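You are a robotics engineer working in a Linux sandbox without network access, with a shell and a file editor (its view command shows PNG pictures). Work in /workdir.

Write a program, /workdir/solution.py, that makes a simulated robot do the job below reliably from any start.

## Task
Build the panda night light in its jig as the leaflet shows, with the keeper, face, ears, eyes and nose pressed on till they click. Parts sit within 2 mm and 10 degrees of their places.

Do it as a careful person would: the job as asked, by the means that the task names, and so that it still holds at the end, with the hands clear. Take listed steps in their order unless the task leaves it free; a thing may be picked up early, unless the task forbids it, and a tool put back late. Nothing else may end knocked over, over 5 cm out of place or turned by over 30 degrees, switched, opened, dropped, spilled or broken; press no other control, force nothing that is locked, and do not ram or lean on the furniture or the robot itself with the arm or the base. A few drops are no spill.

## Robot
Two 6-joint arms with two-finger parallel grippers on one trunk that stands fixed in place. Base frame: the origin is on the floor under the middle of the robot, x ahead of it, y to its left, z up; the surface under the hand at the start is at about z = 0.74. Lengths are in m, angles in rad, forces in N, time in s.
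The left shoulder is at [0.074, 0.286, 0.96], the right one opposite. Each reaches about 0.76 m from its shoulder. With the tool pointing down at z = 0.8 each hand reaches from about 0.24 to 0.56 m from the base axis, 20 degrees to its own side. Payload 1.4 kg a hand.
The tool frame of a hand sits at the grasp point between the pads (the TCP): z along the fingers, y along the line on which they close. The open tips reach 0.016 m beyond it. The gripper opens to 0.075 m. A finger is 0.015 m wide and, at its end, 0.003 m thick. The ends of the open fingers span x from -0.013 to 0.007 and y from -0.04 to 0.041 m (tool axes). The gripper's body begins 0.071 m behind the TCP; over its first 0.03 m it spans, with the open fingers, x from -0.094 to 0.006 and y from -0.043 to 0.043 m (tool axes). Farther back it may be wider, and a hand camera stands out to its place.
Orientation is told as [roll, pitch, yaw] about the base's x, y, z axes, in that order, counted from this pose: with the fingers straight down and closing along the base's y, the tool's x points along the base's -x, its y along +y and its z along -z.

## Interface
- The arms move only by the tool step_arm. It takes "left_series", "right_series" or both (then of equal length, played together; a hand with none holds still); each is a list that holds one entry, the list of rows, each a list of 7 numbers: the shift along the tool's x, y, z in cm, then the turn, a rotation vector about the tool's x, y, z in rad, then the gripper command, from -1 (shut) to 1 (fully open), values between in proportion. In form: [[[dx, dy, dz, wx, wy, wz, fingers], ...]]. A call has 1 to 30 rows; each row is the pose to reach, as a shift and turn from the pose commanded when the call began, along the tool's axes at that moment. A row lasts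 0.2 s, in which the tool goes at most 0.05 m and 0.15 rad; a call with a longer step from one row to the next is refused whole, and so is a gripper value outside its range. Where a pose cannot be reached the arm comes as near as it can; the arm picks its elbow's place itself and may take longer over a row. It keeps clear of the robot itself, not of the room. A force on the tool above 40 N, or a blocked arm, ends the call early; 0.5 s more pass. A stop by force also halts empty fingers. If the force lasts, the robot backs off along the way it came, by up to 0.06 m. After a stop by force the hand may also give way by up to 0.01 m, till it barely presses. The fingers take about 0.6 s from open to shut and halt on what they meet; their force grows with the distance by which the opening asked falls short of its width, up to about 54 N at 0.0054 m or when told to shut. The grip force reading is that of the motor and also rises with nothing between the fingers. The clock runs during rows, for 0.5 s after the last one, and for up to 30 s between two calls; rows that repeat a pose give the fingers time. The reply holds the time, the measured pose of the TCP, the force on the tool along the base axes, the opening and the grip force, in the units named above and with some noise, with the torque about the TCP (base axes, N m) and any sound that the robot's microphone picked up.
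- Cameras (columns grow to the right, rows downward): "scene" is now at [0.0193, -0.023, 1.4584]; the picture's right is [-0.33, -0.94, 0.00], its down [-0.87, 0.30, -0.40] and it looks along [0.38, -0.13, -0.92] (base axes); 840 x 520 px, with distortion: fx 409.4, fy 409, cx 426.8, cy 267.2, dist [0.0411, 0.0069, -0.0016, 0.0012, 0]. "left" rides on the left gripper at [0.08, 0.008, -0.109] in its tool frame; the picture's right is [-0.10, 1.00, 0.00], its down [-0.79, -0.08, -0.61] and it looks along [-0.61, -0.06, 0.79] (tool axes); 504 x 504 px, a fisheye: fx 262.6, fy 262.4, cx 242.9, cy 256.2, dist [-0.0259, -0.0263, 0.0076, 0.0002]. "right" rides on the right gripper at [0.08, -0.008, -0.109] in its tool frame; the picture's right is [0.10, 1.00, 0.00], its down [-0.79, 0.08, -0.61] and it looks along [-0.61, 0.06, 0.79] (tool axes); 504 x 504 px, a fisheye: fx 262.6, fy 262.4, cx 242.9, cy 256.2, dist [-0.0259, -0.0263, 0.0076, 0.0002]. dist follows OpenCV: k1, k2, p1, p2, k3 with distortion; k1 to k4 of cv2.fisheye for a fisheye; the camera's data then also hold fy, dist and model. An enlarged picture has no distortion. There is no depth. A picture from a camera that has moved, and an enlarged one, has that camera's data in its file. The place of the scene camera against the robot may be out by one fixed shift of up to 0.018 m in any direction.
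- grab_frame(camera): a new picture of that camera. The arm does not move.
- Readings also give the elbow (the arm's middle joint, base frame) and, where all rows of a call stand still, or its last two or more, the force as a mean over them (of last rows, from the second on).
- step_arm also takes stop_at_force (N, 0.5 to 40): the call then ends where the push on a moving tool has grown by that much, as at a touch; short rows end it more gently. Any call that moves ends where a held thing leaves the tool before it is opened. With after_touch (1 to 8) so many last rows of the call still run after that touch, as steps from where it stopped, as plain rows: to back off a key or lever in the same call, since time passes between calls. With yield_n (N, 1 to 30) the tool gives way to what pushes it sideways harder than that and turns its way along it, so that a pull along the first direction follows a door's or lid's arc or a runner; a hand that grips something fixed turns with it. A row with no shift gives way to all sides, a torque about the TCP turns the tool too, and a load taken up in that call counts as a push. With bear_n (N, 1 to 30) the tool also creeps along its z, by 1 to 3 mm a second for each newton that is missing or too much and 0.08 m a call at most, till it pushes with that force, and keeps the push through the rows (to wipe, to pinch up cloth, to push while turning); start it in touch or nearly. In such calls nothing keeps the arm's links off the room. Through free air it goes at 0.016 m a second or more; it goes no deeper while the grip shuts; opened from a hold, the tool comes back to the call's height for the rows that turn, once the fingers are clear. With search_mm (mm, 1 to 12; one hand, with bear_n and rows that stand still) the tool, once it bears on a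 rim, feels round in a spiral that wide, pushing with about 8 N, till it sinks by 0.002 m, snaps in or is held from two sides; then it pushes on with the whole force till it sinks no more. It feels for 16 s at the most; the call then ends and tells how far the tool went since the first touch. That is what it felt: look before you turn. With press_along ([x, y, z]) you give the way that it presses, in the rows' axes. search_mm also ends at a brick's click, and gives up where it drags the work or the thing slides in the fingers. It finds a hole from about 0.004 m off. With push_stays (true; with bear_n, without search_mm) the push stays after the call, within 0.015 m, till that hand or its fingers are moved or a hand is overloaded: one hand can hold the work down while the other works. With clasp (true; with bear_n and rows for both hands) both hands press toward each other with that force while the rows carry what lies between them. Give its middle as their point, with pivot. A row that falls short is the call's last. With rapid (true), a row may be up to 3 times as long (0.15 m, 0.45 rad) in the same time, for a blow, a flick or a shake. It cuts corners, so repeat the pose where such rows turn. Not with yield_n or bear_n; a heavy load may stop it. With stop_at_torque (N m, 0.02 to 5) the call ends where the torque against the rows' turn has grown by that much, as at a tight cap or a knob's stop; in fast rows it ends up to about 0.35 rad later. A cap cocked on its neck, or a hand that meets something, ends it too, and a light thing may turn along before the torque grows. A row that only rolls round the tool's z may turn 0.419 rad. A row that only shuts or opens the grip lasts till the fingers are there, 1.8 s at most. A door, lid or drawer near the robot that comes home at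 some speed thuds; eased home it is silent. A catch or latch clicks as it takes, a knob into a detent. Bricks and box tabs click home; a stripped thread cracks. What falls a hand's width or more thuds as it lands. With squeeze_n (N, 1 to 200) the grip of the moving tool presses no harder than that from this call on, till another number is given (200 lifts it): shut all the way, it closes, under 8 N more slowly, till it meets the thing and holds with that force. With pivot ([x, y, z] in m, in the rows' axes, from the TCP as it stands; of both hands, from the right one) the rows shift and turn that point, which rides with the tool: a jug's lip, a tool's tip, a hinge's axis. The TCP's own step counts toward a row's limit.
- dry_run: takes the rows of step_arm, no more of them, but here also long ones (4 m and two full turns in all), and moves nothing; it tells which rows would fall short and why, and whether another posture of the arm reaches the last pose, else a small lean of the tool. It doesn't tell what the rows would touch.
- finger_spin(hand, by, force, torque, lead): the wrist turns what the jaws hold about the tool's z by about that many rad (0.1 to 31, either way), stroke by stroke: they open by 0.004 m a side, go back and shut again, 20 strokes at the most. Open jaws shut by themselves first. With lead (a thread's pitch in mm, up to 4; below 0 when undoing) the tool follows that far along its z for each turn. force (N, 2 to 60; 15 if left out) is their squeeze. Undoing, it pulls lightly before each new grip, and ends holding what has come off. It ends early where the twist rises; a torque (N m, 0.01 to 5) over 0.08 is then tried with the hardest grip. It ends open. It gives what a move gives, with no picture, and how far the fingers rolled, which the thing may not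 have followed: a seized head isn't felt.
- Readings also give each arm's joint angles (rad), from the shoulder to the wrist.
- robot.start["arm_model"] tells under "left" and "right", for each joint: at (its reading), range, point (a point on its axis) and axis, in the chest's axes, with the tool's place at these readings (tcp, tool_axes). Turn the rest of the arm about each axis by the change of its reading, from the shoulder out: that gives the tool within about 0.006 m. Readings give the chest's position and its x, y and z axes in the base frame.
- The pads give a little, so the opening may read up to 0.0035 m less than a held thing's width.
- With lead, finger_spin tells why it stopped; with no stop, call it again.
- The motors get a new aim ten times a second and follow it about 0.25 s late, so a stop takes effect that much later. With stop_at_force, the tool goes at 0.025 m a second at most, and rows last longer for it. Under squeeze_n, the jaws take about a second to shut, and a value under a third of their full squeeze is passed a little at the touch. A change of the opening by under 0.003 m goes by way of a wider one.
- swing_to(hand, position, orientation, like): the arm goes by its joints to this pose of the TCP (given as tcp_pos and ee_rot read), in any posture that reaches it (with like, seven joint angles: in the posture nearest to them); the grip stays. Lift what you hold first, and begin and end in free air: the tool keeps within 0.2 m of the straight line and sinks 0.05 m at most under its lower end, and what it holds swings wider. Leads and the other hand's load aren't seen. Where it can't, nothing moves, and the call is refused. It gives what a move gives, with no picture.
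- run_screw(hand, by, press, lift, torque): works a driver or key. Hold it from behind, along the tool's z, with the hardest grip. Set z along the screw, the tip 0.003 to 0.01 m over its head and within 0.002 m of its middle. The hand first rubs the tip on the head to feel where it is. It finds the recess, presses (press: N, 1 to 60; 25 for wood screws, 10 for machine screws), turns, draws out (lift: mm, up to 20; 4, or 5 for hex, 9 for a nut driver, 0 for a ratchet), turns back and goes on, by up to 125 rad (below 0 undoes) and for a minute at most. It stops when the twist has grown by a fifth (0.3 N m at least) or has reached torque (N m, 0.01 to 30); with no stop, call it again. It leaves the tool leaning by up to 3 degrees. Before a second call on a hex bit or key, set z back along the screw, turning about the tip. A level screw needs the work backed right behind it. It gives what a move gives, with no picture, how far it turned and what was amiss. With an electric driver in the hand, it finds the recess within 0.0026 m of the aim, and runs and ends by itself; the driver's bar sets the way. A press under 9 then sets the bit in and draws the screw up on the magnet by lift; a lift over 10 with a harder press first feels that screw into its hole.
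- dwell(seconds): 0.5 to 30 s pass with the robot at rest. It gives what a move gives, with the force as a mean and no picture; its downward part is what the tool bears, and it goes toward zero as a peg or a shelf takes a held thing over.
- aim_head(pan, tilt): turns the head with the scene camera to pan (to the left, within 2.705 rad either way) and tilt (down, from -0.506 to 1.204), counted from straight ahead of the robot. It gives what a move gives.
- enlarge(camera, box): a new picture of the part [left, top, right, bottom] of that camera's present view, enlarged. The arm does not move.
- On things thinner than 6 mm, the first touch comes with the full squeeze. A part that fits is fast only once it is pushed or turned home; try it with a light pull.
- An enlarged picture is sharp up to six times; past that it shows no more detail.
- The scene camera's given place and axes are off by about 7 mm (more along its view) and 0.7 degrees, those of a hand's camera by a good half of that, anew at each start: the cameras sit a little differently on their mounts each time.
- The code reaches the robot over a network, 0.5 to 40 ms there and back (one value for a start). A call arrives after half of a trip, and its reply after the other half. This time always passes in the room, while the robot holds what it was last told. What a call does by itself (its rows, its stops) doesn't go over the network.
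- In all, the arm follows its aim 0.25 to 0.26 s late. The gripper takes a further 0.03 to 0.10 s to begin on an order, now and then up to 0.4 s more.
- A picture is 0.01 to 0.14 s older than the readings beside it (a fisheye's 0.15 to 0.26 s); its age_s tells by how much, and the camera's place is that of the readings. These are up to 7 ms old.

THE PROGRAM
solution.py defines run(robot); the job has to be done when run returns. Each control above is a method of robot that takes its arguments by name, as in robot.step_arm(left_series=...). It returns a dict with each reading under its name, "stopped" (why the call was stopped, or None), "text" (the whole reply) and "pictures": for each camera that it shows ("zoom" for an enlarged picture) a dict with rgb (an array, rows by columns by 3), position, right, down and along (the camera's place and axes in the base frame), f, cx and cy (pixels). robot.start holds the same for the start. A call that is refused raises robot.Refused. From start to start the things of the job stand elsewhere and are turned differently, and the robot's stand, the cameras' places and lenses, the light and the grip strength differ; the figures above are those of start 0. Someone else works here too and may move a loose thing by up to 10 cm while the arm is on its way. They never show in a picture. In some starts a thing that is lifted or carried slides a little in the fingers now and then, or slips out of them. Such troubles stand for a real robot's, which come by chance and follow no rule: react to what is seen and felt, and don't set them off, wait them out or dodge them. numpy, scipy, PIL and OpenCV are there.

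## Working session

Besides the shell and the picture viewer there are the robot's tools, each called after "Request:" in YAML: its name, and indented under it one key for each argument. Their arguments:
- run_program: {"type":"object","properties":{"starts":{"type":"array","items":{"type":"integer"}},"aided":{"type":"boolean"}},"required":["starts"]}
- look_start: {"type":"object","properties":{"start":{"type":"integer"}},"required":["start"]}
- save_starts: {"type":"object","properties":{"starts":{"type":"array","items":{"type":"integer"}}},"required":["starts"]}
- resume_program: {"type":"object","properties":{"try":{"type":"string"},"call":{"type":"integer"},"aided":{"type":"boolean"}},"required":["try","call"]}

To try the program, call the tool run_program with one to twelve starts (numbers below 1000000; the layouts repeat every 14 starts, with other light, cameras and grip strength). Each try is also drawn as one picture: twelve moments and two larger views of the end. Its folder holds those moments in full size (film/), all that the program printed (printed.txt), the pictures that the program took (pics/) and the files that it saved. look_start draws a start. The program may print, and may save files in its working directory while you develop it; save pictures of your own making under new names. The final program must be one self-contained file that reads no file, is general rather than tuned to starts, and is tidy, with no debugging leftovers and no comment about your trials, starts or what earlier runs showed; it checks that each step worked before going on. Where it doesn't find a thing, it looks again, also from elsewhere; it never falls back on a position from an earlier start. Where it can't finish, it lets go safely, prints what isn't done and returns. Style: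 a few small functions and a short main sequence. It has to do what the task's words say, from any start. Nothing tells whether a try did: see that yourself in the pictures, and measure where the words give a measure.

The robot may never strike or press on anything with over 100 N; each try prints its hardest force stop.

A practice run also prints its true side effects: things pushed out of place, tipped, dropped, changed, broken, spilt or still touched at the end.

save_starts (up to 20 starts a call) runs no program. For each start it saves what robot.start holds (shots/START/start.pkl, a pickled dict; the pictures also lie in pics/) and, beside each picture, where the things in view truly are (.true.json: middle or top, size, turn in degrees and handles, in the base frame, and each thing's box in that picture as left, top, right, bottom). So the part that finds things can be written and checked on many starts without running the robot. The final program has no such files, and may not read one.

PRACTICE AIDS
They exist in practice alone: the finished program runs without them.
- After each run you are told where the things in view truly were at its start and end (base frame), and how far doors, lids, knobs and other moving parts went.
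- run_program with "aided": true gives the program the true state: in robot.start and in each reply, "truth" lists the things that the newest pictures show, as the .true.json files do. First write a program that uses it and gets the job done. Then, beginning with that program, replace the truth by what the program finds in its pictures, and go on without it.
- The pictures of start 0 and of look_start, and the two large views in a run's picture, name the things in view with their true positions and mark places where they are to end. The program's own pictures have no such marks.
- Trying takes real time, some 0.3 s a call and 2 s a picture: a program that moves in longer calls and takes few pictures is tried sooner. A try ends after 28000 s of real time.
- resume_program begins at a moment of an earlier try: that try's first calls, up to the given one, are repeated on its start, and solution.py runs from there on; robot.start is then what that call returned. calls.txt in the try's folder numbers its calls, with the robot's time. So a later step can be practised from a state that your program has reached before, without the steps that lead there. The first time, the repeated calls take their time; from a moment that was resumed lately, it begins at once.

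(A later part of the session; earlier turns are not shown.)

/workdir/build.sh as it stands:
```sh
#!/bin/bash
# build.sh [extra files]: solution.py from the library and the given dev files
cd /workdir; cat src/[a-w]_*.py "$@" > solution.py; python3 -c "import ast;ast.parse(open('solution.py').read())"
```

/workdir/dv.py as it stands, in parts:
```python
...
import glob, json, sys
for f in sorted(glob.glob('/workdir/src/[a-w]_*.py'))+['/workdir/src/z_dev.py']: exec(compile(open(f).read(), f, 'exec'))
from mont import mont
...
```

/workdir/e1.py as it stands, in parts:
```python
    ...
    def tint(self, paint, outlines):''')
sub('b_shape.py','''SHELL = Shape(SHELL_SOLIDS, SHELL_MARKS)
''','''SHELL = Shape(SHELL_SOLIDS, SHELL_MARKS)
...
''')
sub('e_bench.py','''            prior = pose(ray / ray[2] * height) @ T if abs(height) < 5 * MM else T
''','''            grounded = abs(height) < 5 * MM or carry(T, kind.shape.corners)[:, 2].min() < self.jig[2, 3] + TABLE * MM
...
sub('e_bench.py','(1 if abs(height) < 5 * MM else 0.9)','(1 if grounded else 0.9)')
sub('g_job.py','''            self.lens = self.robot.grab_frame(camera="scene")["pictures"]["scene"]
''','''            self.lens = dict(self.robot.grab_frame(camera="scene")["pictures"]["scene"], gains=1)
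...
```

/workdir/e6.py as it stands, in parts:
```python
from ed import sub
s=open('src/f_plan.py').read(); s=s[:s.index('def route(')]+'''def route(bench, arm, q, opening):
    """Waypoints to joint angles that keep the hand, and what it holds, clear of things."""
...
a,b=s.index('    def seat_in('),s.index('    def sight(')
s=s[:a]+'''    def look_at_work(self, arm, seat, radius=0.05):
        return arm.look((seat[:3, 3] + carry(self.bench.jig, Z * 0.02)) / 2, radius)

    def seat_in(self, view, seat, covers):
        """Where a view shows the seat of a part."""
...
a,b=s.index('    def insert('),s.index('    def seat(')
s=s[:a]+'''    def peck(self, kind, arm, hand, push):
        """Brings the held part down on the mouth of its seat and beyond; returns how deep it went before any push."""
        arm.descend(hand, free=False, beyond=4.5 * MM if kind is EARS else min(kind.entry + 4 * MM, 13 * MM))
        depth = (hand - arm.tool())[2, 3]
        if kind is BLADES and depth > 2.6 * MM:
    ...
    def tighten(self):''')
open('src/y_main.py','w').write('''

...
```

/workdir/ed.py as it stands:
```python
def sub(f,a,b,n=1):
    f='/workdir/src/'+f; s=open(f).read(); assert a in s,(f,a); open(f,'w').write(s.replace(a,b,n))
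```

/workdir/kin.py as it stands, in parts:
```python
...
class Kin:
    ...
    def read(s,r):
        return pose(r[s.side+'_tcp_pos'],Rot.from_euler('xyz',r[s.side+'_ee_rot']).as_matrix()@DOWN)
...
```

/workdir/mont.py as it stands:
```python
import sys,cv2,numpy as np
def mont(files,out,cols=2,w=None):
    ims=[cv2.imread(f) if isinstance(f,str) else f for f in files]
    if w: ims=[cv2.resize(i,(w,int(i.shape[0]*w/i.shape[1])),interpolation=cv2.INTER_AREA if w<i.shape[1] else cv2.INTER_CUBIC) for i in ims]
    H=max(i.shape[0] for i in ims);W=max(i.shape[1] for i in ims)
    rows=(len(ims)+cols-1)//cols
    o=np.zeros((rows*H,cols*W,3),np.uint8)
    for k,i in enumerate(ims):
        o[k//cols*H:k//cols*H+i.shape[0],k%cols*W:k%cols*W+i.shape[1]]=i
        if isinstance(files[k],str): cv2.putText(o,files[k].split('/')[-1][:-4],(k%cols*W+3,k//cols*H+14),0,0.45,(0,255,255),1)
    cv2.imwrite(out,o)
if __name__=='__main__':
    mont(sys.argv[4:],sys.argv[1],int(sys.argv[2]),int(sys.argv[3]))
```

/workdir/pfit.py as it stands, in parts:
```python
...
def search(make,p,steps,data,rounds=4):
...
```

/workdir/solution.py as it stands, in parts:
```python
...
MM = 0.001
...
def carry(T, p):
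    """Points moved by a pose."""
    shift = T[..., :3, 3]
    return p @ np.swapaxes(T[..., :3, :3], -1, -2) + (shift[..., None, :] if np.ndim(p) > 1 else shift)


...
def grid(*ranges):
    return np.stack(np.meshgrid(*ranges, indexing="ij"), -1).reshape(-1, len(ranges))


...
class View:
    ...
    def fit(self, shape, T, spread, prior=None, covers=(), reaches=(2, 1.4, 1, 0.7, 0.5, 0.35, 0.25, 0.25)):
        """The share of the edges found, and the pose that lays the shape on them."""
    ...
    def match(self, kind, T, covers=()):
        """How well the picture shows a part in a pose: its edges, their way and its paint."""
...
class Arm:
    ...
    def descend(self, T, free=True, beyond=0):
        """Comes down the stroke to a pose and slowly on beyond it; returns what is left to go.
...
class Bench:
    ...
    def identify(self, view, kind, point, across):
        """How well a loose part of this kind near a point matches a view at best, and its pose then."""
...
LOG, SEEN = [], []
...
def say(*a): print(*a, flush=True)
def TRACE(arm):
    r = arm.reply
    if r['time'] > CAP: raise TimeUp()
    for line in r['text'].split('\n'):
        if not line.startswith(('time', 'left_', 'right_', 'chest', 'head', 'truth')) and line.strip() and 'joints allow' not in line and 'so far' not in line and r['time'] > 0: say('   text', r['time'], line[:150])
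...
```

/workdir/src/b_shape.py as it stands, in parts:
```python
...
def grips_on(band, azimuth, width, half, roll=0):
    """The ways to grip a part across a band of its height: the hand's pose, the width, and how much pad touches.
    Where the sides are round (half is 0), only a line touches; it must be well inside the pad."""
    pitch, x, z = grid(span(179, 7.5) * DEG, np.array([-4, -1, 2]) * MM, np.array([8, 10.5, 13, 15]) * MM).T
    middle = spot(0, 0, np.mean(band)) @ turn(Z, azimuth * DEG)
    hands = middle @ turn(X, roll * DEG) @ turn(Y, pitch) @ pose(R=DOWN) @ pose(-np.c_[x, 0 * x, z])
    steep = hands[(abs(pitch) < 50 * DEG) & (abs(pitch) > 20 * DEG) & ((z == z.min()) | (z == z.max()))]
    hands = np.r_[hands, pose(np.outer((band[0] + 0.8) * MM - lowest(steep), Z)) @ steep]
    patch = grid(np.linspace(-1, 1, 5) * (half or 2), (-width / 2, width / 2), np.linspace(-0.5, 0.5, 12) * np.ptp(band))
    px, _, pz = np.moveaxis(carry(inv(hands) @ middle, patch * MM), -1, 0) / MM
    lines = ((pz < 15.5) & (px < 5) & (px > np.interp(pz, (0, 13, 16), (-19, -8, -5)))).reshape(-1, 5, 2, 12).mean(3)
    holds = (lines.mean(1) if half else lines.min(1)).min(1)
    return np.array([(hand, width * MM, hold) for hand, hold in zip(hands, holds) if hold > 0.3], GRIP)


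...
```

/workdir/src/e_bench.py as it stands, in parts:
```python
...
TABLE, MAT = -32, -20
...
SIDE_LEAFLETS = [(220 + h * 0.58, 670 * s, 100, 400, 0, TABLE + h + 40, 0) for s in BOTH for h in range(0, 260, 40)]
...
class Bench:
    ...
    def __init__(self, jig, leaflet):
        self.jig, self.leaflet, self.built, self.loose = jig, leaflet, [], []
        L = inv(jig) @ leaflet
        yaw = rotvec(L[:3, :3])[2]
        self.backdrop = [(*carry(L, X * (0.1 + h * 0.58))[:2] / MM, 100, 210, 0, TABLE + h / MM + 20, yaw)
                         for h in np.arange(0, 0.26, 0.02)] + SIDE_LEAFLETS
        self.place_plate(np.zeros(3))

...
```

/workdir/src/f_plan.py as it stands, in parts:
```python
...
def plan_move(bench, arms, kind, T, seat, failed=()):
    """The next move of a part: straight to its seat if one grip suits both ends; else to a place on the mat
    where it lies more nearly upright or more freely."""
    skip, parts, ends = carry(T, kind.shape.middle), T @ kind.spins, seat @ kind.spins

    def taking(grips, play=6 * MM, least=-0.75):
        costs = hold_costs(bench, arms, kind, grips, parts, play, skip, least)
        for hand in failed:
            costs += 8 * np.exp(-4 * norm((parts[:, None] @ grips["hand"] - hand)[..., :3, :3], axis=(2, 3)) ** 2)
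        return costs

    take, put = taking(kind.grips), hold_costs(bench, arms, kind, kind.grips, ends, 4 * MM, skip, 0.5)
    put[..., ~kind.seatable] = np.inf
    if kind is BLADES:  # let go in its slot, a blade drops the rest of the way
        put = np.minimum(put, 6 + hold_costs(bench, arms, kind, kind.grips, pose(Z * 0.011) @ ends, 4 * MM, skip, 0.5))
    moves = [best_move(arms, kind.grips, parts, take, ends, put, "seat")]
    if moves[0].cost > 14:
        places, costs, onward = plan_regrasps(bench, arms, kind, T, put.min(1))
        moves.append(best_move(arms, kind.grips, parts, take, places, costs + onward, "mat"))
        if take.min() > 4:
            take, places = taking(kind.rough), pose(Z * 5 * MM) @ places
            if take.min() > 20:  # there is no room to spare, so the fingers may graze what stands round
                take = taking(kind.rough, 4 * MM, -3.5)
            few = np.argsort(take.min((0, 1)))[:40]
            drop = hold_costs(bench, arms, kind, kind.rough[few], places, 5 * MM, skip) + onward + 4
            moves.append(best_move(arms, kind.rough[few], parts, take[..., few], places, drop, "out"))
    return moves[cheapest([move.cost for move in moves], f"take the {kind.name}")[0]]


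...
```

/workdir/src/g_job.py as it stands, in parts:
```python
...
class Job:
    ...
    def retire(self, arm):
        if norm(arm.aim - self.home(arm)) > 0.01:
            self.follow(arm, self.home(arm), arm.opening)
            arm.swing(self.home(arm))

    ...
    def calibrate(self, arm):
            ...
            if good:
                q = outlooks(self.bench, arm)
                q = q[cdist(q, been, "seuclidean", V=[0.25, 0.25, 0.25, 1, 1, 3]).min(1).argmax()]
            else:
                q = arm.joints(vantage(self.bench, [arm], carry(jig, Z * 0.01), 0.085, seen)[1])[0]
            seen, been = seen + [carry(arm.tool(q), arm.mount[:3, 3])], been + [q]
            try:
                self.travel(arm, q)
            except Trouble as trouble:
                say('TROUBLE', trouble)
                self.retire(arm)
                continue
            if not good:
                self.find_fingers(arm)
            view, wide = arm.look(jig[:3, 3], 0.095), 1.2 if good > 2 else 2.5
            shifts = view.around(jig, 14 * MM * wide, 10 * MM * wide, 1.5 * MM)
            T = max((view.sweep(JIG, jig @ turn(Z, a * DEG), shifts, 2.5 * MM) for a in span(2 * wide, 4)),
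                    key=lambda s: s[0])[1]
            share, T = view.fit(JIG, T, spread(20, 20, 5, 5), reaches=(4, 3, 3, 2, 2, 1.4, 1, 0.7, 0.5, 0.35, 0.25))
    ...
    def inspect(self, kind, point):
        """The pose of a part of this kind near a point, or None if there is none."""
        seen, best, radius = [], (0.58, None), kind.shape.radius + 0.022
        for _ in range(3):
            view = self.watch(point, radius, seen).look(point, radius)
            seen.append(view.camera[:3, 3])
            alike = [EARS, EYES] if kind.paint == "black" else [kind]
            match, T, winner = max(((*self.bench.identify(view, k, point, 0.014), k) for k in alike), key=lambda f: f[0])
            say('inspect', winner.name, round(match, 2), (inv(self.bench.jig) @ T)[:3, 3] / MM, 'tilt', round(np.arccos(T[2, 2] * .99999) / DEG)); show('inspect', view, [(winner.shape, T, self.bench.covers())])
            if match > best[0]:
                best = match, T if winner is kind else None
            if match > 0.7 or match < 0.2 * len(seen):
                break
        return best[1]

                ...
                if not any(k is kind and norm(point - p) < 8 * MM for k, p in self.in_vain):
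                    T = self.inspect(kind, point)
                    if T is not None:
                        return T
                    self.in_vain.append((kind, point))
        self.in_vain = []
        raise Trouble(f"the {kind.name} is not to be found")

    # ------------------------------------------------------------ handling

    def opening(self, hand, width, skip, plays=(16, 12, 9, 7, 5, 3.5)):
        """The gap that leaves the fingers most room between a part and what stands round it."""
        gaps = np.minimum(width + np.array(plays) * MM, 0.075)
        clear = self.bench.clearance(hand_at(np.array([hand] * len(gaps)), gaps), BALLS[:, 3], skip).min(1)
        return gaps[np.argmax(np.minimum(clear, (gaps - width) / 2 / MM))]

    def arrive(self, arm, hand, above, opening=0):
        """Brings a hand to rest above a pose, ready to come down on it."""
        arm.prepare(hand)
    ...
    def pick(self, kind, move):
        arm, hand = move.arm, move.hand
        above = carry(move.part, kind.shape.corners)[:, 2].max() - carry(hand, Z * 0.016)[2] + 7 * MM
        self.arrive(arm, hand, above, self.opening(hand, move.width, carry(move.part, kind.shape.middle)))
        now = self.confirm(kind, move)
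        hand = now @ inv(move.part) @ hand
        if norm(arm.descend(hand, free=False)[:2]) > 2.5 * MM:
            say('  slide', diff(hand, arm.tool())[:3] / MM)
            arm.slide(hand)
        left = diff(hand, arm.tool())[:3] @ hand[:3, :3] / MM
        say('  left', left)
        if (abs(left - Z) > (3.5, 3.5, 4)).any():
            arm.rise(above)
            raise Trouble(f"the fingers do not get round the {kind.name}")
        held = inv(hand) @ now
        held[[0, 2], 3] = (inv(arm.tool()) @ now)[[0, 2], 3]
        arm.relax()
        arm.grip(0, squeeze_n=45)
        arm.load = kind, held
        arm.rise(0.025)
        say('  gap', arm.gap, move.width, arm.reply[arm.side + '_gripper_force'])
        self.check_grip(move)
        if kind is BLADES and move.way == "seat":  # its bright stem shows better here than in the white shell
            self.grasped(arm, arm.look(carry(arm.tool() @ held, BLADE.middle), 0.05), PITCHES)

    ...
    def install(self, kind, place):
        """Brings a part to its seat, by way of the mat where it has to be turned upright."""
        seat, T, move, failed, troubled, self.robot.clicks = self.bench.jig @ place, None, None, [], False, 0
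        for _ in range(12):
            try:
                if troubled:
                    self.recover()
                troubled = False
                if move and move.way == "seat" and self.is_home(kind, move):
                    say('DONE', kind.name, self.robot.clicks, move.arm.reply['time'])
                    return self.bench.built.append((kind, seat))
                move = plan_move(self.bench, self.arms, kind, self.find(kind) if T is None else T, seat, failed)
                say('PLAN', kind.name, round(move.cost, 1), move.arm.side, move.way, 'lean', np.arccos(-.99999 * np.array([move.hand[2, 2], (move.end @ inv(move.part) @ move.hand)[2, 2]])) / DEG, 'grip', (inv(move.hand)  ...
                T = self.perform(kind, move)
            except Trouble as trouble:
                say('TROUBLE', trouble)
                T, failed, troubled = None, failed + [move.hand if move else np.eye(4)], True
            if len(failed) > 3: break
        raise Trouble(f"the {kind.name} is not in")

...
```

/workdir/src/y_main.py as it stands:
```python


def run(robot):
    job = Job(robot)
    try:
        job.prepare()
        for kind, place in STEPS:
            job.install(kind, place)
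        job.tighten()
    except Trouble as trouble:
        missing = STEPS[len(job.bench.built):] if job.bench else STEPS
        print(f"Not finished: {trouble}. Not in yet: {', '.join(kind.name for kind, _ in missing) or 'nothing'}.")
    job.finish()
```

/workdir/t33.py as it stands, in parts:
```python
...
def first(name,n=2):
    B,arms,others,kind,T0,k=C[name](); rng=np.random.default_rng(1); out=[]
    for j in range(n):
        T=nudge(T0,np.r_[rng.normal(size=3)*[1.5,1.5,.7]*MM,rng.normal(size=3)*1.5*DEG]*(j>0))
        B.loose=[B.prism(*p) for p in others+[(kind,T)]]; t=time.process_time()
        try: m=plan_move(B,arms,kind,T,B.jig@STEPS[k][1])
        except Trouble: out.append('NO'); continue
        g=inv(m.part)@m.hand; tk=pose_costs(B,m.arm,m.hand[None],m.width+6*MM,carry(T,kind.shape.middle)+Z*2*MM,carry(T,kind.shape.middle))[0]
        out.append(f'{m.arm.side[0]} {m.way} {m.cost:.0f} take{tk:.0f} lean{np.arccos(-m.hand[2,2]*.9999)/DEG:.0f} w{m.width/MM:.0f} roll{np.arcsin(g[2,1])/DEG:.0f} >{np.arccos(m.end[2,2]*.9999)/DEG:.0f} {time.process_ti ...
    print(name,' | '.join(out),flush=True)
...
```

```bash
cd /workdir && cat > e2.py <<'EOF'
from ed import sub
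sub('e_bench.py','''        self.backdrop = [(*carry(L, X * (0.1 + h * 0.58))[:2] / MM, 100, 210, 0, TABLE + h / MM + 20, yaw)
                         for h in np.arange(0, 0.26, 0.02)] + SIDE_LEAFLETS
''','''        stairs = [0, 5, 12, *range(20, 280, 20)]
        self.backdrop = [(*carry(L, X * (100 + low * 0.58) * MM)[:2] / MM, 100, 210, 0, TABLE + top, yaw)
                         for low, top in zip(stairs, stairs[1:])] + SIDE_LEAFLETS
''')
sub('f_plan.py','''                take = taking(kind.rough, 4 * MM, -3.5)
''','''                take = taking(kind.rough, 4 * MM, -3.5 - min(len(failed), 3))
''')
sub('g_job.py','''        if norm(arm.descend(hand, free=False)[:2]) > 2.5 * MM:
''','''        short = arm.descend(hand, free=False)
        if norm(short[:2]) > 2.5 * MM and short[2] > -3.5 * MM:  # higher up, something is in the way
''')
sub('g_job.py','''        if (abs(left - Z) > (3.5, 3.5, 4)).any():
''','''        if (abs(left - Z) > ((6.5, 5, 5) if move.way == "out" else (3.5, 3.5, 4))).any():
''')
sub('g_job.py','for _ in range(12):\n            try:\n                if troubled','for _ in range(16):\n            try:\n                if troubled')
EOF
PYTHONPATH=. python3 e2.py
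cat > final.py <<'EOF'
"""Builds the tidy solution.py from src/."""
import ast, glob, re
text = ''.join(open(f).read() for f in sorted(glob.glob('src/[a-w]_*.py')) + ['src/y_main.py'])
text = text.replace('''            except Trouble as trouble:
                say('TROUBLE', trouble)
                self.retire(arm)''', '''            except Trouble:
                self.retire(arm)''')
text = text.replace("say('TROUBLE', trouble)", 'print(f"Trying again: {trouble}.")')
text = re.sub(r"say\('DONE'.*", 'print(f"The {kind.name} is in.")', text)
text = '\n'.join(l for l in text.split('\n') if not re.match(r'\s*(say\(|show\(|TRACE\(|SEEN\[|if len\(failed\) > 3)', l))
tree = ast.parse(text)
assert not re.search(r'\b(say|show|TRACE|SEEN|mm)\(|SEEN|pickle', text)
for fn in ast.walk(tree):
    if isinstance(fn, ast.FunctionDef):
        stores = {n.id for n in ast.walk(fn) if isinstance(n, ast.Name) and isinstance(n.ctx, ast.Store)}
        loads = {n.id for n in ast.walk(fn) if isinstance(n, ast.Name) and isinstance(n.ctx, ast.Load)}
        if stores - loads - {'_'}: print('unused in', fn.name, stores - loads - {'_'})
        if len(re.findall(r'\b' + fn.name + r'\b', text)) < 2 and fn.name not in ('run',): print('unused function', fn.name)
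for node in tree.body:
    if isinstance(node, ast.Assign):
        for n in ast.walk(node.targets[0]):
            if isinstance(n, ast.Name) and len(re.findall(r'\b' + n.id + r'\b', text)) < 2: print('unused name', n.id)
import builtins
known = set(dir(builtins)) | {n.id for n in ast.walk(tree) if isinstance(n, ast.Name) and isinstance(n.ctx, ast.Store)} | {n.name for n in ast.walk(tree) if isinstance(n, (ast.FunctionDef, ast.ClassDef, ast.ExceptHandler))} | {n.arg for n in ast.walk(tree) if isinstance(n, ast.arg)} | {(a.asname or a.name) for n in ast.walk(tree) if isinstance(n, (ast.Import, ast.ImportFrom)) for a in n.names}
print('unknown', {n.id for n in ast.walk(tree) if isinstance(n, ast.Name)} - known)
print('long lines', [i + 1 for i, l in enumerate(text.split('\n')) if len(l) > 120], 'lines', text.count('\n'))
open('solution.py', 'w').write(text)
EOF
python3 final.py; sed -n 1,40p solution.py; grep -n -B3 -A3 "^# -----\|^def run" solution.py | grep -v "^--" | cut -c1-90 | head -70; python3 t33.py e11 n12 e3
```

```text
unused function __getattr__
unknown set()
long lines [220, 1301] lines 1596
"""Builds the panda night light: finds each part by camera, picks it up, turns it upright and seats it."""
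import re
from collections import namedtuple
from contextlib import suppress

import cv2
import numpy as np
from numpy.linalg import inv, norm
from scipy.ndimage import gaussian_filter1d
from scipy.spatial import ConvexHull
from scipy.spatial.distance import cdist
from scipy.spatial.transform import Rotation

MM = 0.001
DEG = np.pi / 180
X, Y, Z = np.eye(3)
DOWN = np.diag([-1.0, 1.0, -1.0])


class Trouble(Exception):
    """A step did not work out; it may be tried again."""


class Stopped(Trouble):
    """An arm was stopped by what it met."""


# ---------------------------------------------------------------- poses

def unit(v):
    return v / norm(v, axis=-1, keepdims=True)


def rot(v):
    return Rotation.from_rotvec(v).as_matrix()


def rotvec(R):
    return Rotation.from_matrix(R).as_rotvec()

25-    """An arm was stopped by what it met."""
26-
27-
28:# ---------------------------------------------------------------- poses
29-
30-def unit(v):
31-    return v / norm(v, axis=-1, keepdims=True)
84-    return np.arange(-int(half / step), int(half / step) + 1) * step
85-
86-
87:# ---------------------------------------------------------------- shapes (sizes in mm)
88-
89-def oval(a, b, z, x=0, y=0, power=2.0, n=48):
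90-    t = (np.arange(n) + 0.5) * 2 * np.pi / n
289-         (EYES, spot(5.05, 14.9, 30.4)), (EYES, spot(5.05, -14.9, 30.4)), (NOSES, spot
290-
291-
292:# ---------------------------------------------------------------- pictures
293-
294-def camera_pose(picture):
295-    axes = np.c_[picture["right"], picture["down"], picture["along"]]
484-    return dict(picture, rgb=np.float32(picture["rgb"] * lens["gains"]))
485-
486-
487:# ---------------------------------------------------------------- arms
488-
489-STIFFNESS = np.array([80, 80, 90, 20, 10, 10])              # N m / rad
490-DRAG = np.array([0.007, 0.026, 0.016, 0.012, 0.010, 0.010])  # rad by which a sliding 
724-        self.play([self.q] * 2)
725-
726-
727:# ---------------------------------------------------------------- the bench
728-
729-# Upright prisms in the jig's frame (mm): middle x and y, half sizes, corner radius, t
730-TABLE, MAT = -32, -20
913-            yield view.match(kind, T, covers) * odds * (1 if grounded else 0.9), T
914-
915-
916:# ---------------------------------------------------------------- planning
917-
918-Move = namedtuple("Move", "cost arm part hand width end way")
919-
1110-    return min(ways, key=lambda way: way[0])[1]
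1111-
1112-
1113:# ---------------------------------------------------------------- looking round
1114-
1115-LOOKOUTS = [(-150, -20), (80, -20), (-150, -220), (80, -190), (-150, 170), (80, 170),
1116-SHELL_PLAY = np.array([0, 3, -3]) * DEG  # how the shell may be turned in the jig
1583-            raise Trouble("a part has not clicked again")
1584-
1585-
1586:def run(robot):
1587-    job = Job(robot)
1588-    try:
1589-        job.prepare()
e11 r out 51 takeinf lean53 w16 roll0 >1 5s | r out 62 takeinf lean49 w18 roll20 >1 5s
n12 r mat 33 take16 lean38 w12 roll0 >1 5s | r mat 32 take15 lean38 w12 roll0 >1 5s
e3 r mat 33 take7 lean45 w16 roll0 >97 29s | r mat 32 take7 lean45 w16 roll-0 >97 30s
```

```bash
cd /workdir && cat > e3.py <<'EOF'
from ed import sub
sub('b_shape.py','''    patch = grid(np.linspace(-1, 1, 5) * (half or 2), (-width / 2, width / 2), np.linspace(-0.5, 0.5, 12) * np.ptp(band))
''','''    heights = np.linspace(-0.5, 0.5, 12) * np.ptp(band)
    patch = grid(np.linspace(-1, 1, 5) * (half or 2), (-width / 2, width / 2), heights)
''')
sub('g_job.py','''            match, T, winner = max(((*self.bench.identify(view, k, point, 0.014), k) for k in alike), key=lambda f: f[0])
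''','''            fits = [(*self.bench.identify(view, k, point, 0.014), k) for k in alike]
            match, T, winner = max(fits, key=lambda fit: fit[0])
''')
sub('g_job.py','# ---------------------------------------------------------------- looking round','# ---------------------------------------------------------------- the job')
sub('g_job.py','''    # ------------------------------------------------------------ handling

''','')
EOF
PYTHONPATH=. python3 e3.py && python3 final.py && python3 -c "import solution" && cp solution.py final_v1.py && cp -r src src_bak12
```

```text
unused function __getattr__
unknown set()
long lines [] lines 1596
```

Request:
run_program:
  starts: [100,101,102,103,104]

```text
start 100: the program ran to its end; ended at 1307 s after 443 calls; force stops 0; side effects: none; picture: runs/040_start100/film.png
truly, at the start (base frame, m): green circuit board middle [0.365, 0.025, 0.766], turned -90.0 degrees; flat mains blade middle [0.445, 0.029, 0.766], turned -90.0 degrees; flat mains blade middle [0.445, -0.009, 0.766], turned -90.0 degrees; orange pin keeper middle [0.29, -0.027, 0.752], turned 53.0 degrees; white panda face middle [0.307, -0.288, 0.76], turned 103.0 degrees; black panda ear middle [0.41, -0.284, 0.761], turned 95.0 degrees; black panda ear middle [0.405, -0.184, 0.761], turned -81.0 degrees; panda eye middle [0.45, -0.346, 0.748], turned 1.0 degrees; panda eye middle [0.281, -0.098, 0.747], turned 172.0 degrees; pink panda nose middle [0.515, -0.262, 0.747], turned -56.0 degrees; black shade ring middle [0.36, 0.295, 0.758], turned -90.0 degrees; shaded lamp work board middle [0.425, 0.41, 0.757], turned -90.0 degrees; round white bulb middle [0.357, 0.195, 0.791], turned -90.0 degrees; lamp plinth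 middle [0.475, 0.41, 0.769], turned -90.0 degrees; pink outlet face middle [0.39, -0.415, 0.758], turned -90.0 degrees; night light back shell middle [0.441, -0.105, 0.783], turned -90.0 degrees
truly, at the end (base frame, m): green circuit board middle [0.434, -0.104, 0.793], turned -90.0 degrees; flat mains blade middle [0.435, -0.111, 0.77], turned -90.0 degrees; flat mains blade middle [0.434, -0.098, 0.77], turned -91.0 degrees; orange pin keeper middle [0.435, -0.104, 0.781], turned -90.0 degrees; white panda face middle [0.435, -0.104, 0.795], turned -90.0 degrees; black panda ear middle [0.468, -0.07, 0.789], turned -135.0 degrees; black panda ear middle [0.468, -0.139, 0.789], turned -121.0 degrees; panda eye middle [0.44, -0.12, 0.804], turned -111.0 degrees; panda eye middle [0.44, -0.09, 0.804], turned 98.0 degrees; pink panda nose middle [0.424, -0.104, 0.804], turned -118.0 degrees; pink outlet face middle [0.327, -0.48, 0.758], turned -90.0 degrees; pink outlet face middle [0.39, -0.415, 0.758], turned -90.0 degrees; black shade ring middle [0.36, 0.295, 0.758], turned -90.0 degrees; pink outlet face middle [0.39, -0.48, 0.758], turned -90.0 degrees; round white bulb middle [0.357, 0.195, 0.791], turned -90.0 degrees; shaded lamp work board middle [0.425, 0.41, 0.757], turned -90.0 degrees
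The blade is in.
The blade is in.
The keeper is in.
The circuit board is in.
The face is in.
The ear is in.
The ear is in.
The eye is in.
The eye is in.
The nose is in.

start 101: the program ran to its end; ended at 1807 s after 558 calls; force stops 0; side effects: none; picture: runs/040_start101/film.png
truly, at the start (base frame, m): green circuit board middle [0.315, 0.125, 0.766], turned -90.0 degrees; flat mains blade middle [0.395, 0.129, 0.766], turned -90.0 degrees; flat mains blade middle [0.395, 0.091, 0.766], turned -90.0 degrees; orange pin keeper middle [0.226, 0.173, 0.748], turned 114.0 degrees; white panda face middle [0.25, -0.187, 0.759], turned -107.0 degrees; black panda ear middle [0.323, -0.004, 0.761], turned 155.0 degrees; black panda ear middle [0.353, -0.104, 0.761], turned -63.0 degrees; panda eye middle [0.436, -0.063, 0.759], turned 82.0 degrees; panda eye middle [0.478, 0.058, 0.747], turned 148.0 degrees; pink panda nose middle [0.42, 0.139, 0.759], turned 89.0 degrees; night light back shell middle [0.391, -0.005, 0.783], turned -90.0 degrees; night light work board middle [0.35, -0.005, 0.759], turned -90.0 degrees; round white bulb middle [0.307, 0.295, 0.791], turned -90.0 degrees; pink outlet face middle [0.34, -0.315, 0.758], turned -90.0 degrees; enamel lamp shade middle [0.425, 0.315, 0.763], turned -90.0 degrees; brass contact strip middle [0.4, -0.35, 0.761], turned -90.0 degrees
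truly, at the end (base frame, m): green circuit board middle [0.385, -0.005, 0.793], turned -90.0 degrees; orange pin keeper middle [0.385, -0.005, 0.781], turned 91.0 degrees; white panda face middle [0.385, -0.005, 0.795], turned -89.0 degrees; black panda ear middle [0.418, 0.03, 0.789], turned -39.0 degrees; black panda ear middle [0.419, -0.039, 0.789], turned -103.0 degrees; panda eye middle [0.39, -0.02, 0.804], turned -112.0 degrees; panda eye middle [0.39, 0.01, 0.804], turned -31.0 degrees; pink panda nose middle [0.374, -0.005, 0.804], turned 127.0 degrees; round white bulb middle [0.307, 0.295, 0.791], turned -90.0 degrees; pink outlet face middle [0.277, -0.38, 0.758], turned -90.0 degrees; black shade ring middle [0.31, 0.395, 0.758], turned -90.0 degrees; pink outlet face middle [0.34, -0.38, 0.758], turned -90.0 degrees; pink outlet face middle [0.34, -0.315, 0.758], turned -90.0 degrees; upper block shell middle [0.293, -0.555, 0.759], turned -90.0 degrees; brass contact strip middle [0.4, -0.35, 0.761], turned -90.0 degrees; shaded lamp work board middle [0.375, 0.51, 0.757], turned -90.0 degrees
The blade is in.
The blade is in.
The keeper is in.
The circuit board is in.
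The face is in.
The ear is in.
The ear is in.
The eye is in.
The eye is in.
The nose is in.

start 102: the program ran to its end; ended at 2154 s after 713 calls; force stops 0; side effects: none; picture: runs/040_start102/film.png
truly, at the start (base frame, m): green circuit board middle [0.415, 0.125, 0.766], turned -90.0 degrees; flat mains blade middle [0.495, 0.129, 0.766], turned -90.0 degrees; flat mains blade middle [0.495, 0.091, 0.766], turned -90.0 degrees; orange pin keeper middle [0.517, 0.167, 0.758], turned -152.0 degrees; white panda face middle [0.538, -0.161, 0.76], turned -168.0 degrees; black panda ear middle [0.329, 0.025, 0.748], turned -112.0 degrees; black panda ear middle [0.392, 0.065, 0.761], turned 174.0 degrees; panda eye middle [0.496, -0.223, 0.758], turned -179.0 degrees; panda eye middle [0.59, -0.075, 0.746], turned -49.0 degrees; pink panda nose middle [0.572, -0.01, 0.747], turned 136.0 degrees; pink outlet face middle [0.377, -0.38, 0.758], turned -90.0 degrees; upper block shell middle [0.393, -0.555, 0.759], turned -90.0 degrees; black shade ring middle [0.41, 0.395, 0.758], turned -90.0 degrees; round white bulb middle [0.407, 0.295, 0.791], turned -90.0 degrees; pink outlet face middle [0.44, -0.38, 0.758], turned -90.0 degrees; extension block work board middle [0.455, -0.555, 0.775], turned -90.0 degrees
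truly, at the end (base frame, m): green circuit board middle [0.486, -0.005, 0.793], turned 94.0 degrees; orange pin keeper middle [0.486, -0.005, 0.781], turned 93.0 degrees; white panda face middle [0.486, -0.005, 0.795], turned -87.0 degrees; black panda ear middle [0.517, 0.032, 0.789], turned -27.0 degrees; black panda ear middle [0.521, -0.037, 0.789], turned -103.0 degrees; panda eye middle [0.492, -0.019, 0.804], turned -136.0 degrees; panda eye middle [0.49, 0.01, 0.804], turned -59.0 degrees; pink panda nose middle [0.475, -0.005, 0.804], turned 72.0 degrees; pink outlet face middle [0.377, -0.38, 0.758], turned -90.0 degrees; round white bulb middle [0.407, 0.295, 0.791], turned -90.0 degrees; black shade ring middle [0.41, 0.395, 0.758], turned -90.0 degrees; pink outlet face middle [0.44, -0.38, 0.758], turned -90.0 degrees; upper block shell middle [0.393, -0.555, 0.759], turned -90.0 degrees; pink outlet face middle [0.44, -0.315, 0.758], turned -90.0 degrees; shaded lamp work board middle [0.475, 0.51, 0.757], turned -90.0 degrees; brass contact strip middle [0.5, -0.35, 0.761], turned -90.0 degrees
The blade is in.
The blade is in.
The keeper is in.
The circuit board is in.
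The face is in.
The ear is in.
The ear is in.
The eye is in.
Trying again: the eye does not go in.
The eye is in.
The nose is in.

start 103: the program ran to its end; ended at 1405 s after 462 calls; force stops 0; side effects: none; picture: runs/040_start103/film.png
truly, at the start (base frame, m): green circuit board middle [0.365, 0.075, 0.766], turned -90.0 degrees; orange pin keeper middle [0.287, 0.138, 0.746], turned 95.0 degrees; white panda face middle [0.451, -0.164, 0.76], turned -105.0 degrees; black panda ear middle [0.273, -0.201, 0.748], turned 39.0 degrees; black panda ear middle [0.391, 0.139, 0.761], turned -179.0 degrees; panda eye middle [0.372, 0.023, 0.759], turned 180.0 degrees; panda eye middle [0.32, -0.204, 0.759], turned 38.0 degrees; pink panda nose middle [0.308, -0.248, 0.759], turned -148.0 degrees; round white bulb middle [0.357, 0.245, 0.791], turned -90.0 degrees; night light back shell middle [0.441, -0.055, 0.783], turned -90.0 degrees; enamel lamp shade middle [0.475, 0.265, 0.763], turned -90.0 degrees; night light work board middle [0.4, -0.055, 0.759], turned -90.0 degrees; black shade ring middle [0.36, 0.345, 0.758], turned -90.0 degrees; pink outlet face middle [0.39, -0.365, 0.758], turned -90.0 degrees; pink outlet face middle [0.327, -0.43, 0.758], turned -90.0 degrees; pink outlet face middle [0.39, -0.43, 0.758], turned -90.0 degrees
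truly, at the end (base frame, m): green circuit board middle [0.435, -0.055, 0.793], turned 89.0 degrees; orange pin keeper middle [0.435, -0.055, 0.781], turned 88.0 degrees; white panda face middle [0.435, -0.055, 0.795], turned -92.0 degrees; black panda ear middle [0.469, -0.021, 0.789], turned 142.0 degrees; black panda ear middle [0.468, -0.09, 0.789], turned -90.0 degrees; panda eye middle [0.439, -0.07, 0.804], turned 0.0 degrees; panda eye middle [0.44, -0.04, 0.804], turned -108.0 degrees; pink panda nose middle [0.424, -0.055, 0.804], turned -25.0 degrees; pink outlet face middle [0.327, -0.43, 0.758], turned -90.0 degrees; black shade ring middle [0.36, 0.345, 0.758], turned -90.0 degrees; round white bulb middle [0.357, 0.245, 0.791], turned -90.0 degrees; pink outlet face middle [0.39, -0.43, 0.758], turned -90.0 degrees; pink outlet face middle [0.39, -0.365, 0.758], turned -90.0 degrees; upper block shell middle [0.343, -0.605, 0.759], turned -90.0 degrees; shaded lamp work board middle [0.425, 0.46, 0.757], turned -90.0 degrees; brass contact strip middle [0.45, -0.4, 0.761], turned -90.0 degrees
The blade is in.
The blade is in.
The keeper is in.
The circuit board is in.
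The face is in.
The ear is in.
The ear is in.
The eye is in.
The eye is in.
The nose is in.

start 104: the program ran to its end; ended at 2023 s after 680 calls; force stops 0; side effects: none; picture: runs/040_start104/film.png
truly, at the start (base frame, m): green circuit board middle [0.365, 0.125, 0.766], turned -90.0 degrees; flat mains blade middle [0.445, 0.091, 0.766], turned -90.0 degrees; orange pin keeper middle [0.513, 0.041, 0.746], turned -99.0 degrees; white panda face middle [0.5, -0.157, 0.759], turned -108.0 degrees; black panda ear middle [0.353, -0.008, 0.761], turned 174.0 degrees; black panda ear middle [0.323, -0.274, 0.748], turned 97.0 degrees; panda eye middle [0.308, 0.063, 0.759], turned -157.0 degrees; panda eye middle [0.52, -0.078, 0.747], turned -24.0 degrees; pink panda nose middle [0.28, -0.166, 0.747], turned -61.0 degrees; round white bulb middle [0.357, 0.295, 0.791], turned -90.0 degrees; night light back shell middle [0.441, -0.005, 0.783], turned -90.0 degrees; night light work board middle [0.4, -0.005, 0.759], turned -90.0 degrees; pink outlet face middle [0.39, -0.315, 0.758], turned -90.0 degrees; enamel lamp shade middle [0.475, 0.315, 0.763], turned -90.0 degrees; pink outlet face middle [0.327, -0.38, 0.758], turned -90.0 degrees; black shade ring middle [0.36, 0.395, 0.758], turned -90.0 degrees
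truly, at the end (base frame, m): green circuit board middle [0.436, -0.004, 0.793], turned 91.0 degrees; orange pin keeper middle [0.435, -0.004, 0.781], turned 91.0 degrees; white panda face middle [0.435, -0.004, 0.795], turned -90.0 degrees; black panda ear middle [0.469, 0.031, 0.789], turned -169.0 degrees; black panda ear middle [0.469, -0.038, 0.789], turned -42.0 degrees; panda eye middle [0.441, 0.011, 0.804], turned -33.0 degrees; panda eye middle [0.44, -0.019, 0.804], turned -14.0 degrees; pink panda nose middle [0.424, -0.004, 0.804], turned 94.0 degrees; pink outlet face middle [0.327, -0.38, 0.758], turned -90.0 degrees; round white bulb middle [0.357, 0.295, 0.791], turned -90.0 degrees; black shade ring middle [0.36, 0.395, 0.758], turned -90.0 degrees; pink outlet face middle [0.39, -0.38, 0.758], turned -90.0 degrees; upper block shell middle [0.343, -0.555, 0.759], turned -90.0 degrees; pink outlet face middle [0.39, -0.315, 0.758], turned -90.0 degrees; brass contact strip middle [0.45, -0.35, 0.761], turned -90.0 degrees; shaded lamp work board middle [0.425, 0.51, 0.757], turned -90.0 degrees
The blade is in.
The blade is in.
The keeper is in.
The circuit board is in.
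The face is in.
The ear is in.
The ear is in.
The eye is in.
Trying again: the eye does not go in.
The eye is in.
The nose is in.
```

```bash
cd /workdir; head -c 900 runs/040_start102/calls.txt; for d in runs/040*; do echo $d $(grep -o "snap\|pop\|thud\|crack" $d/calls.txt | sort | uniq -c); done; ls *.png *.jpg 2>/dev/null | head -30
```

```text
1 1.0 s swing_to
2 1.9 s swing_to
3 3.1 s aim_head
4 3.1 s grab_frame
5 4.3 s enlarge
6 5.0 s enlarge
7 14.4 s step_arm
8 14.4 s enlarge
9 14.8 s enlarge
10 21.7 s step_arm
11 21.7 s enlarge
12 29.7 s step_arm
13 34.8 s step_arm
14 34.8 s enlarge
15 39.7 s step_arm
16 39.7 s enlarge
17 44.2 s step_arm
18 44.2 s enlarge
19 51.3 s step_arm
20 52.4 s step_arm
21 52.4 s enlarge
22 57.4 s step_arm
23 57.5 s enlarge
24 64.1 s step_arm
25 64.8 s swing_to
26 70.3 s step_arm
27 70.3 s enlarge
28 70.6 s enlarge
29 77.8 s step_arm
30 77.8 s enlarge
31 86.2 s step_arm
32 90.8 s step_arm
33 90.8 s enlarge
34 98.9 s step_arm
35 101.2 s step_arm
36 101.3 s enlarge
37 108.2 s step_arm
38 109.0 s step_arm
39 109.0 s enlarge
40 116.0 s step_arm
41 117.5 s step_arm
42 117.5 s enlarge
43 124.5 s step_arm
44 128.6 s step_arm
45 128.6 s enlarge
46 134.4 s step_arm
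47 135.1 s swing_to
48 135.1 s enlarge
49 143runs/040_start100
runs/040_start101
runs/040_start102
runs/040_start103
runs/040_start104
m.png
```

View /workdir/runs/040_start102/film.png

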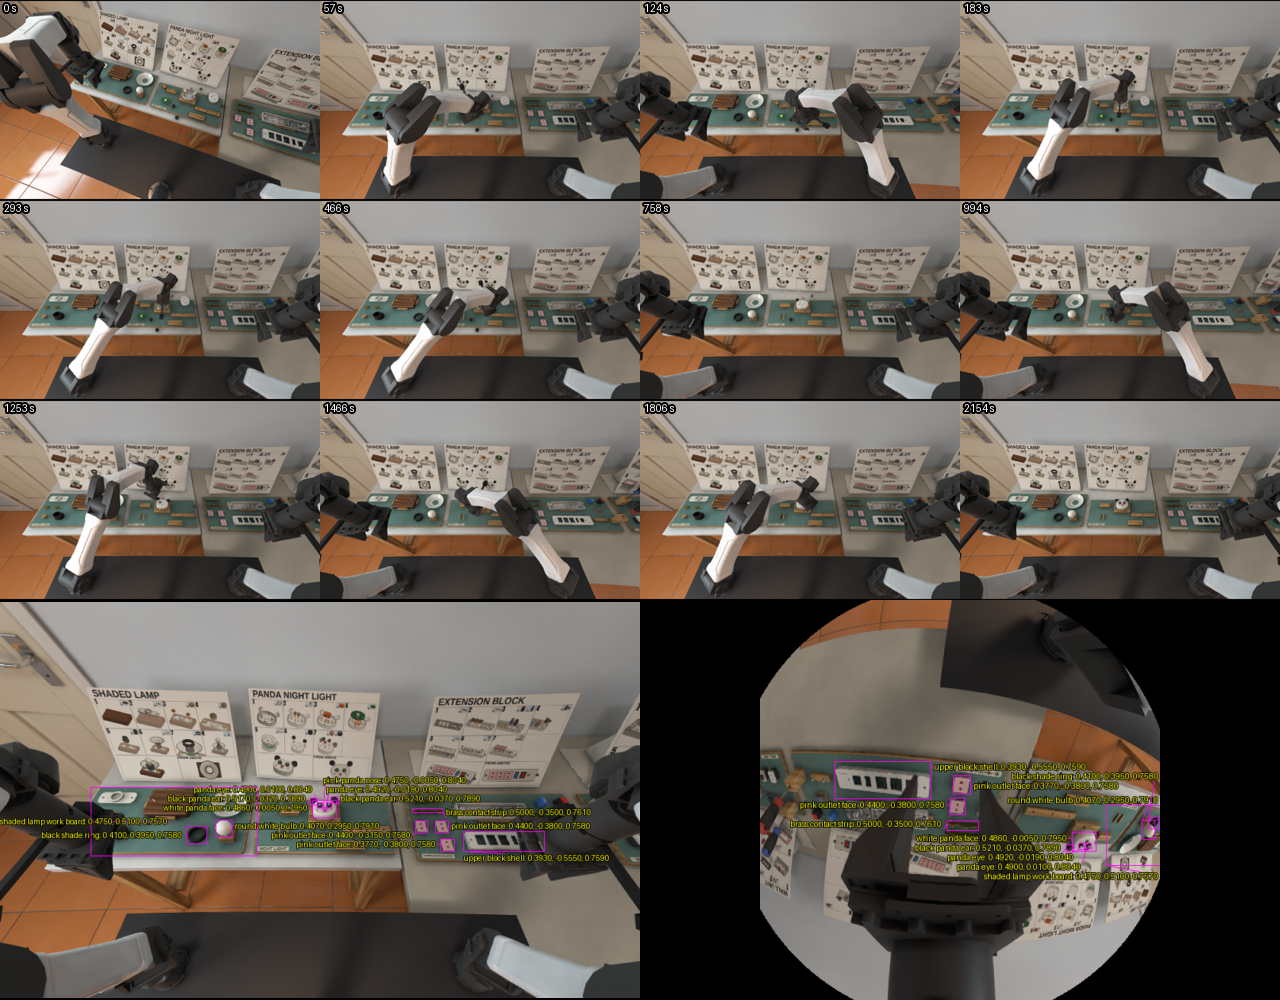

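```bash
cd /workdir && ls runs | head -8 | tr '\n' ' '; ls runs/001*/pics | head -30 | tr '\n' ' '; grep -n "inspect" runs/039_start65/log.txt | head -8 | cut -c1-50; ls runs/039_start65/*inspect.jpg | head -8 | tr '\n' ' '
```

```text
002_start1 003_start1 004_start1 006_start1 007_start1 008_start1 008_start15 009_start15 24:inspect blade 0.79 [ 11.97 132.36  -0.95] tilt 
42:inspect blade 0.79 [ 8.7  95.32 -0.41] tilt 0
57:inspect keeper 0.96 [ 55.09  40.3  -19.87] tilt
68:inspect circuit board 1.03 [-67.33 127.07 -10.9
82:inspect face 0.96 [-126.7  -181.72  -18.32] til
87:inspect face 0.98 [-84.78  54.78 -18.81] tilt 1
99:inspect ear 0.91 [ 78.91 -84.77 -25.88] tilt 0
119:inspect ear 0.0 [  -7.35 -192.72  -13.94] tilt
runs/039_start65/v003_inspect.jpg runs/039_start65/v009_inspect.jpg runs/039_start65/v014_inspect.jpg runs/039_start65/v017_inspect.jpg runs/039_start65/v022_inspect.jpg runs/039_start65/v024_inspect.jpg runs/039_start65/v027_inspect.jpg runs/039_start65/v035_inspect.jpg ls: cannot access 'runs/001*/pics': No such file or directory
```

```bash
cd /workdir && ls runs/002_start1/pics/*.png | tr '\n' ' '; python3 mont.py /tmp/m0.png 4 400 $(ls runs/002_start1/pics/*zoom.png | head -11) runs/039_start65/v017_inspect.jpg
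```

```text
runs/002_start1/pics/000_left.png runs/002_start1/pics/000_right.png runs/002_start1/pics/000_scene.png ls: cannot access 'runs/002_start1/pics/*zoom.png': No such file or directory
```

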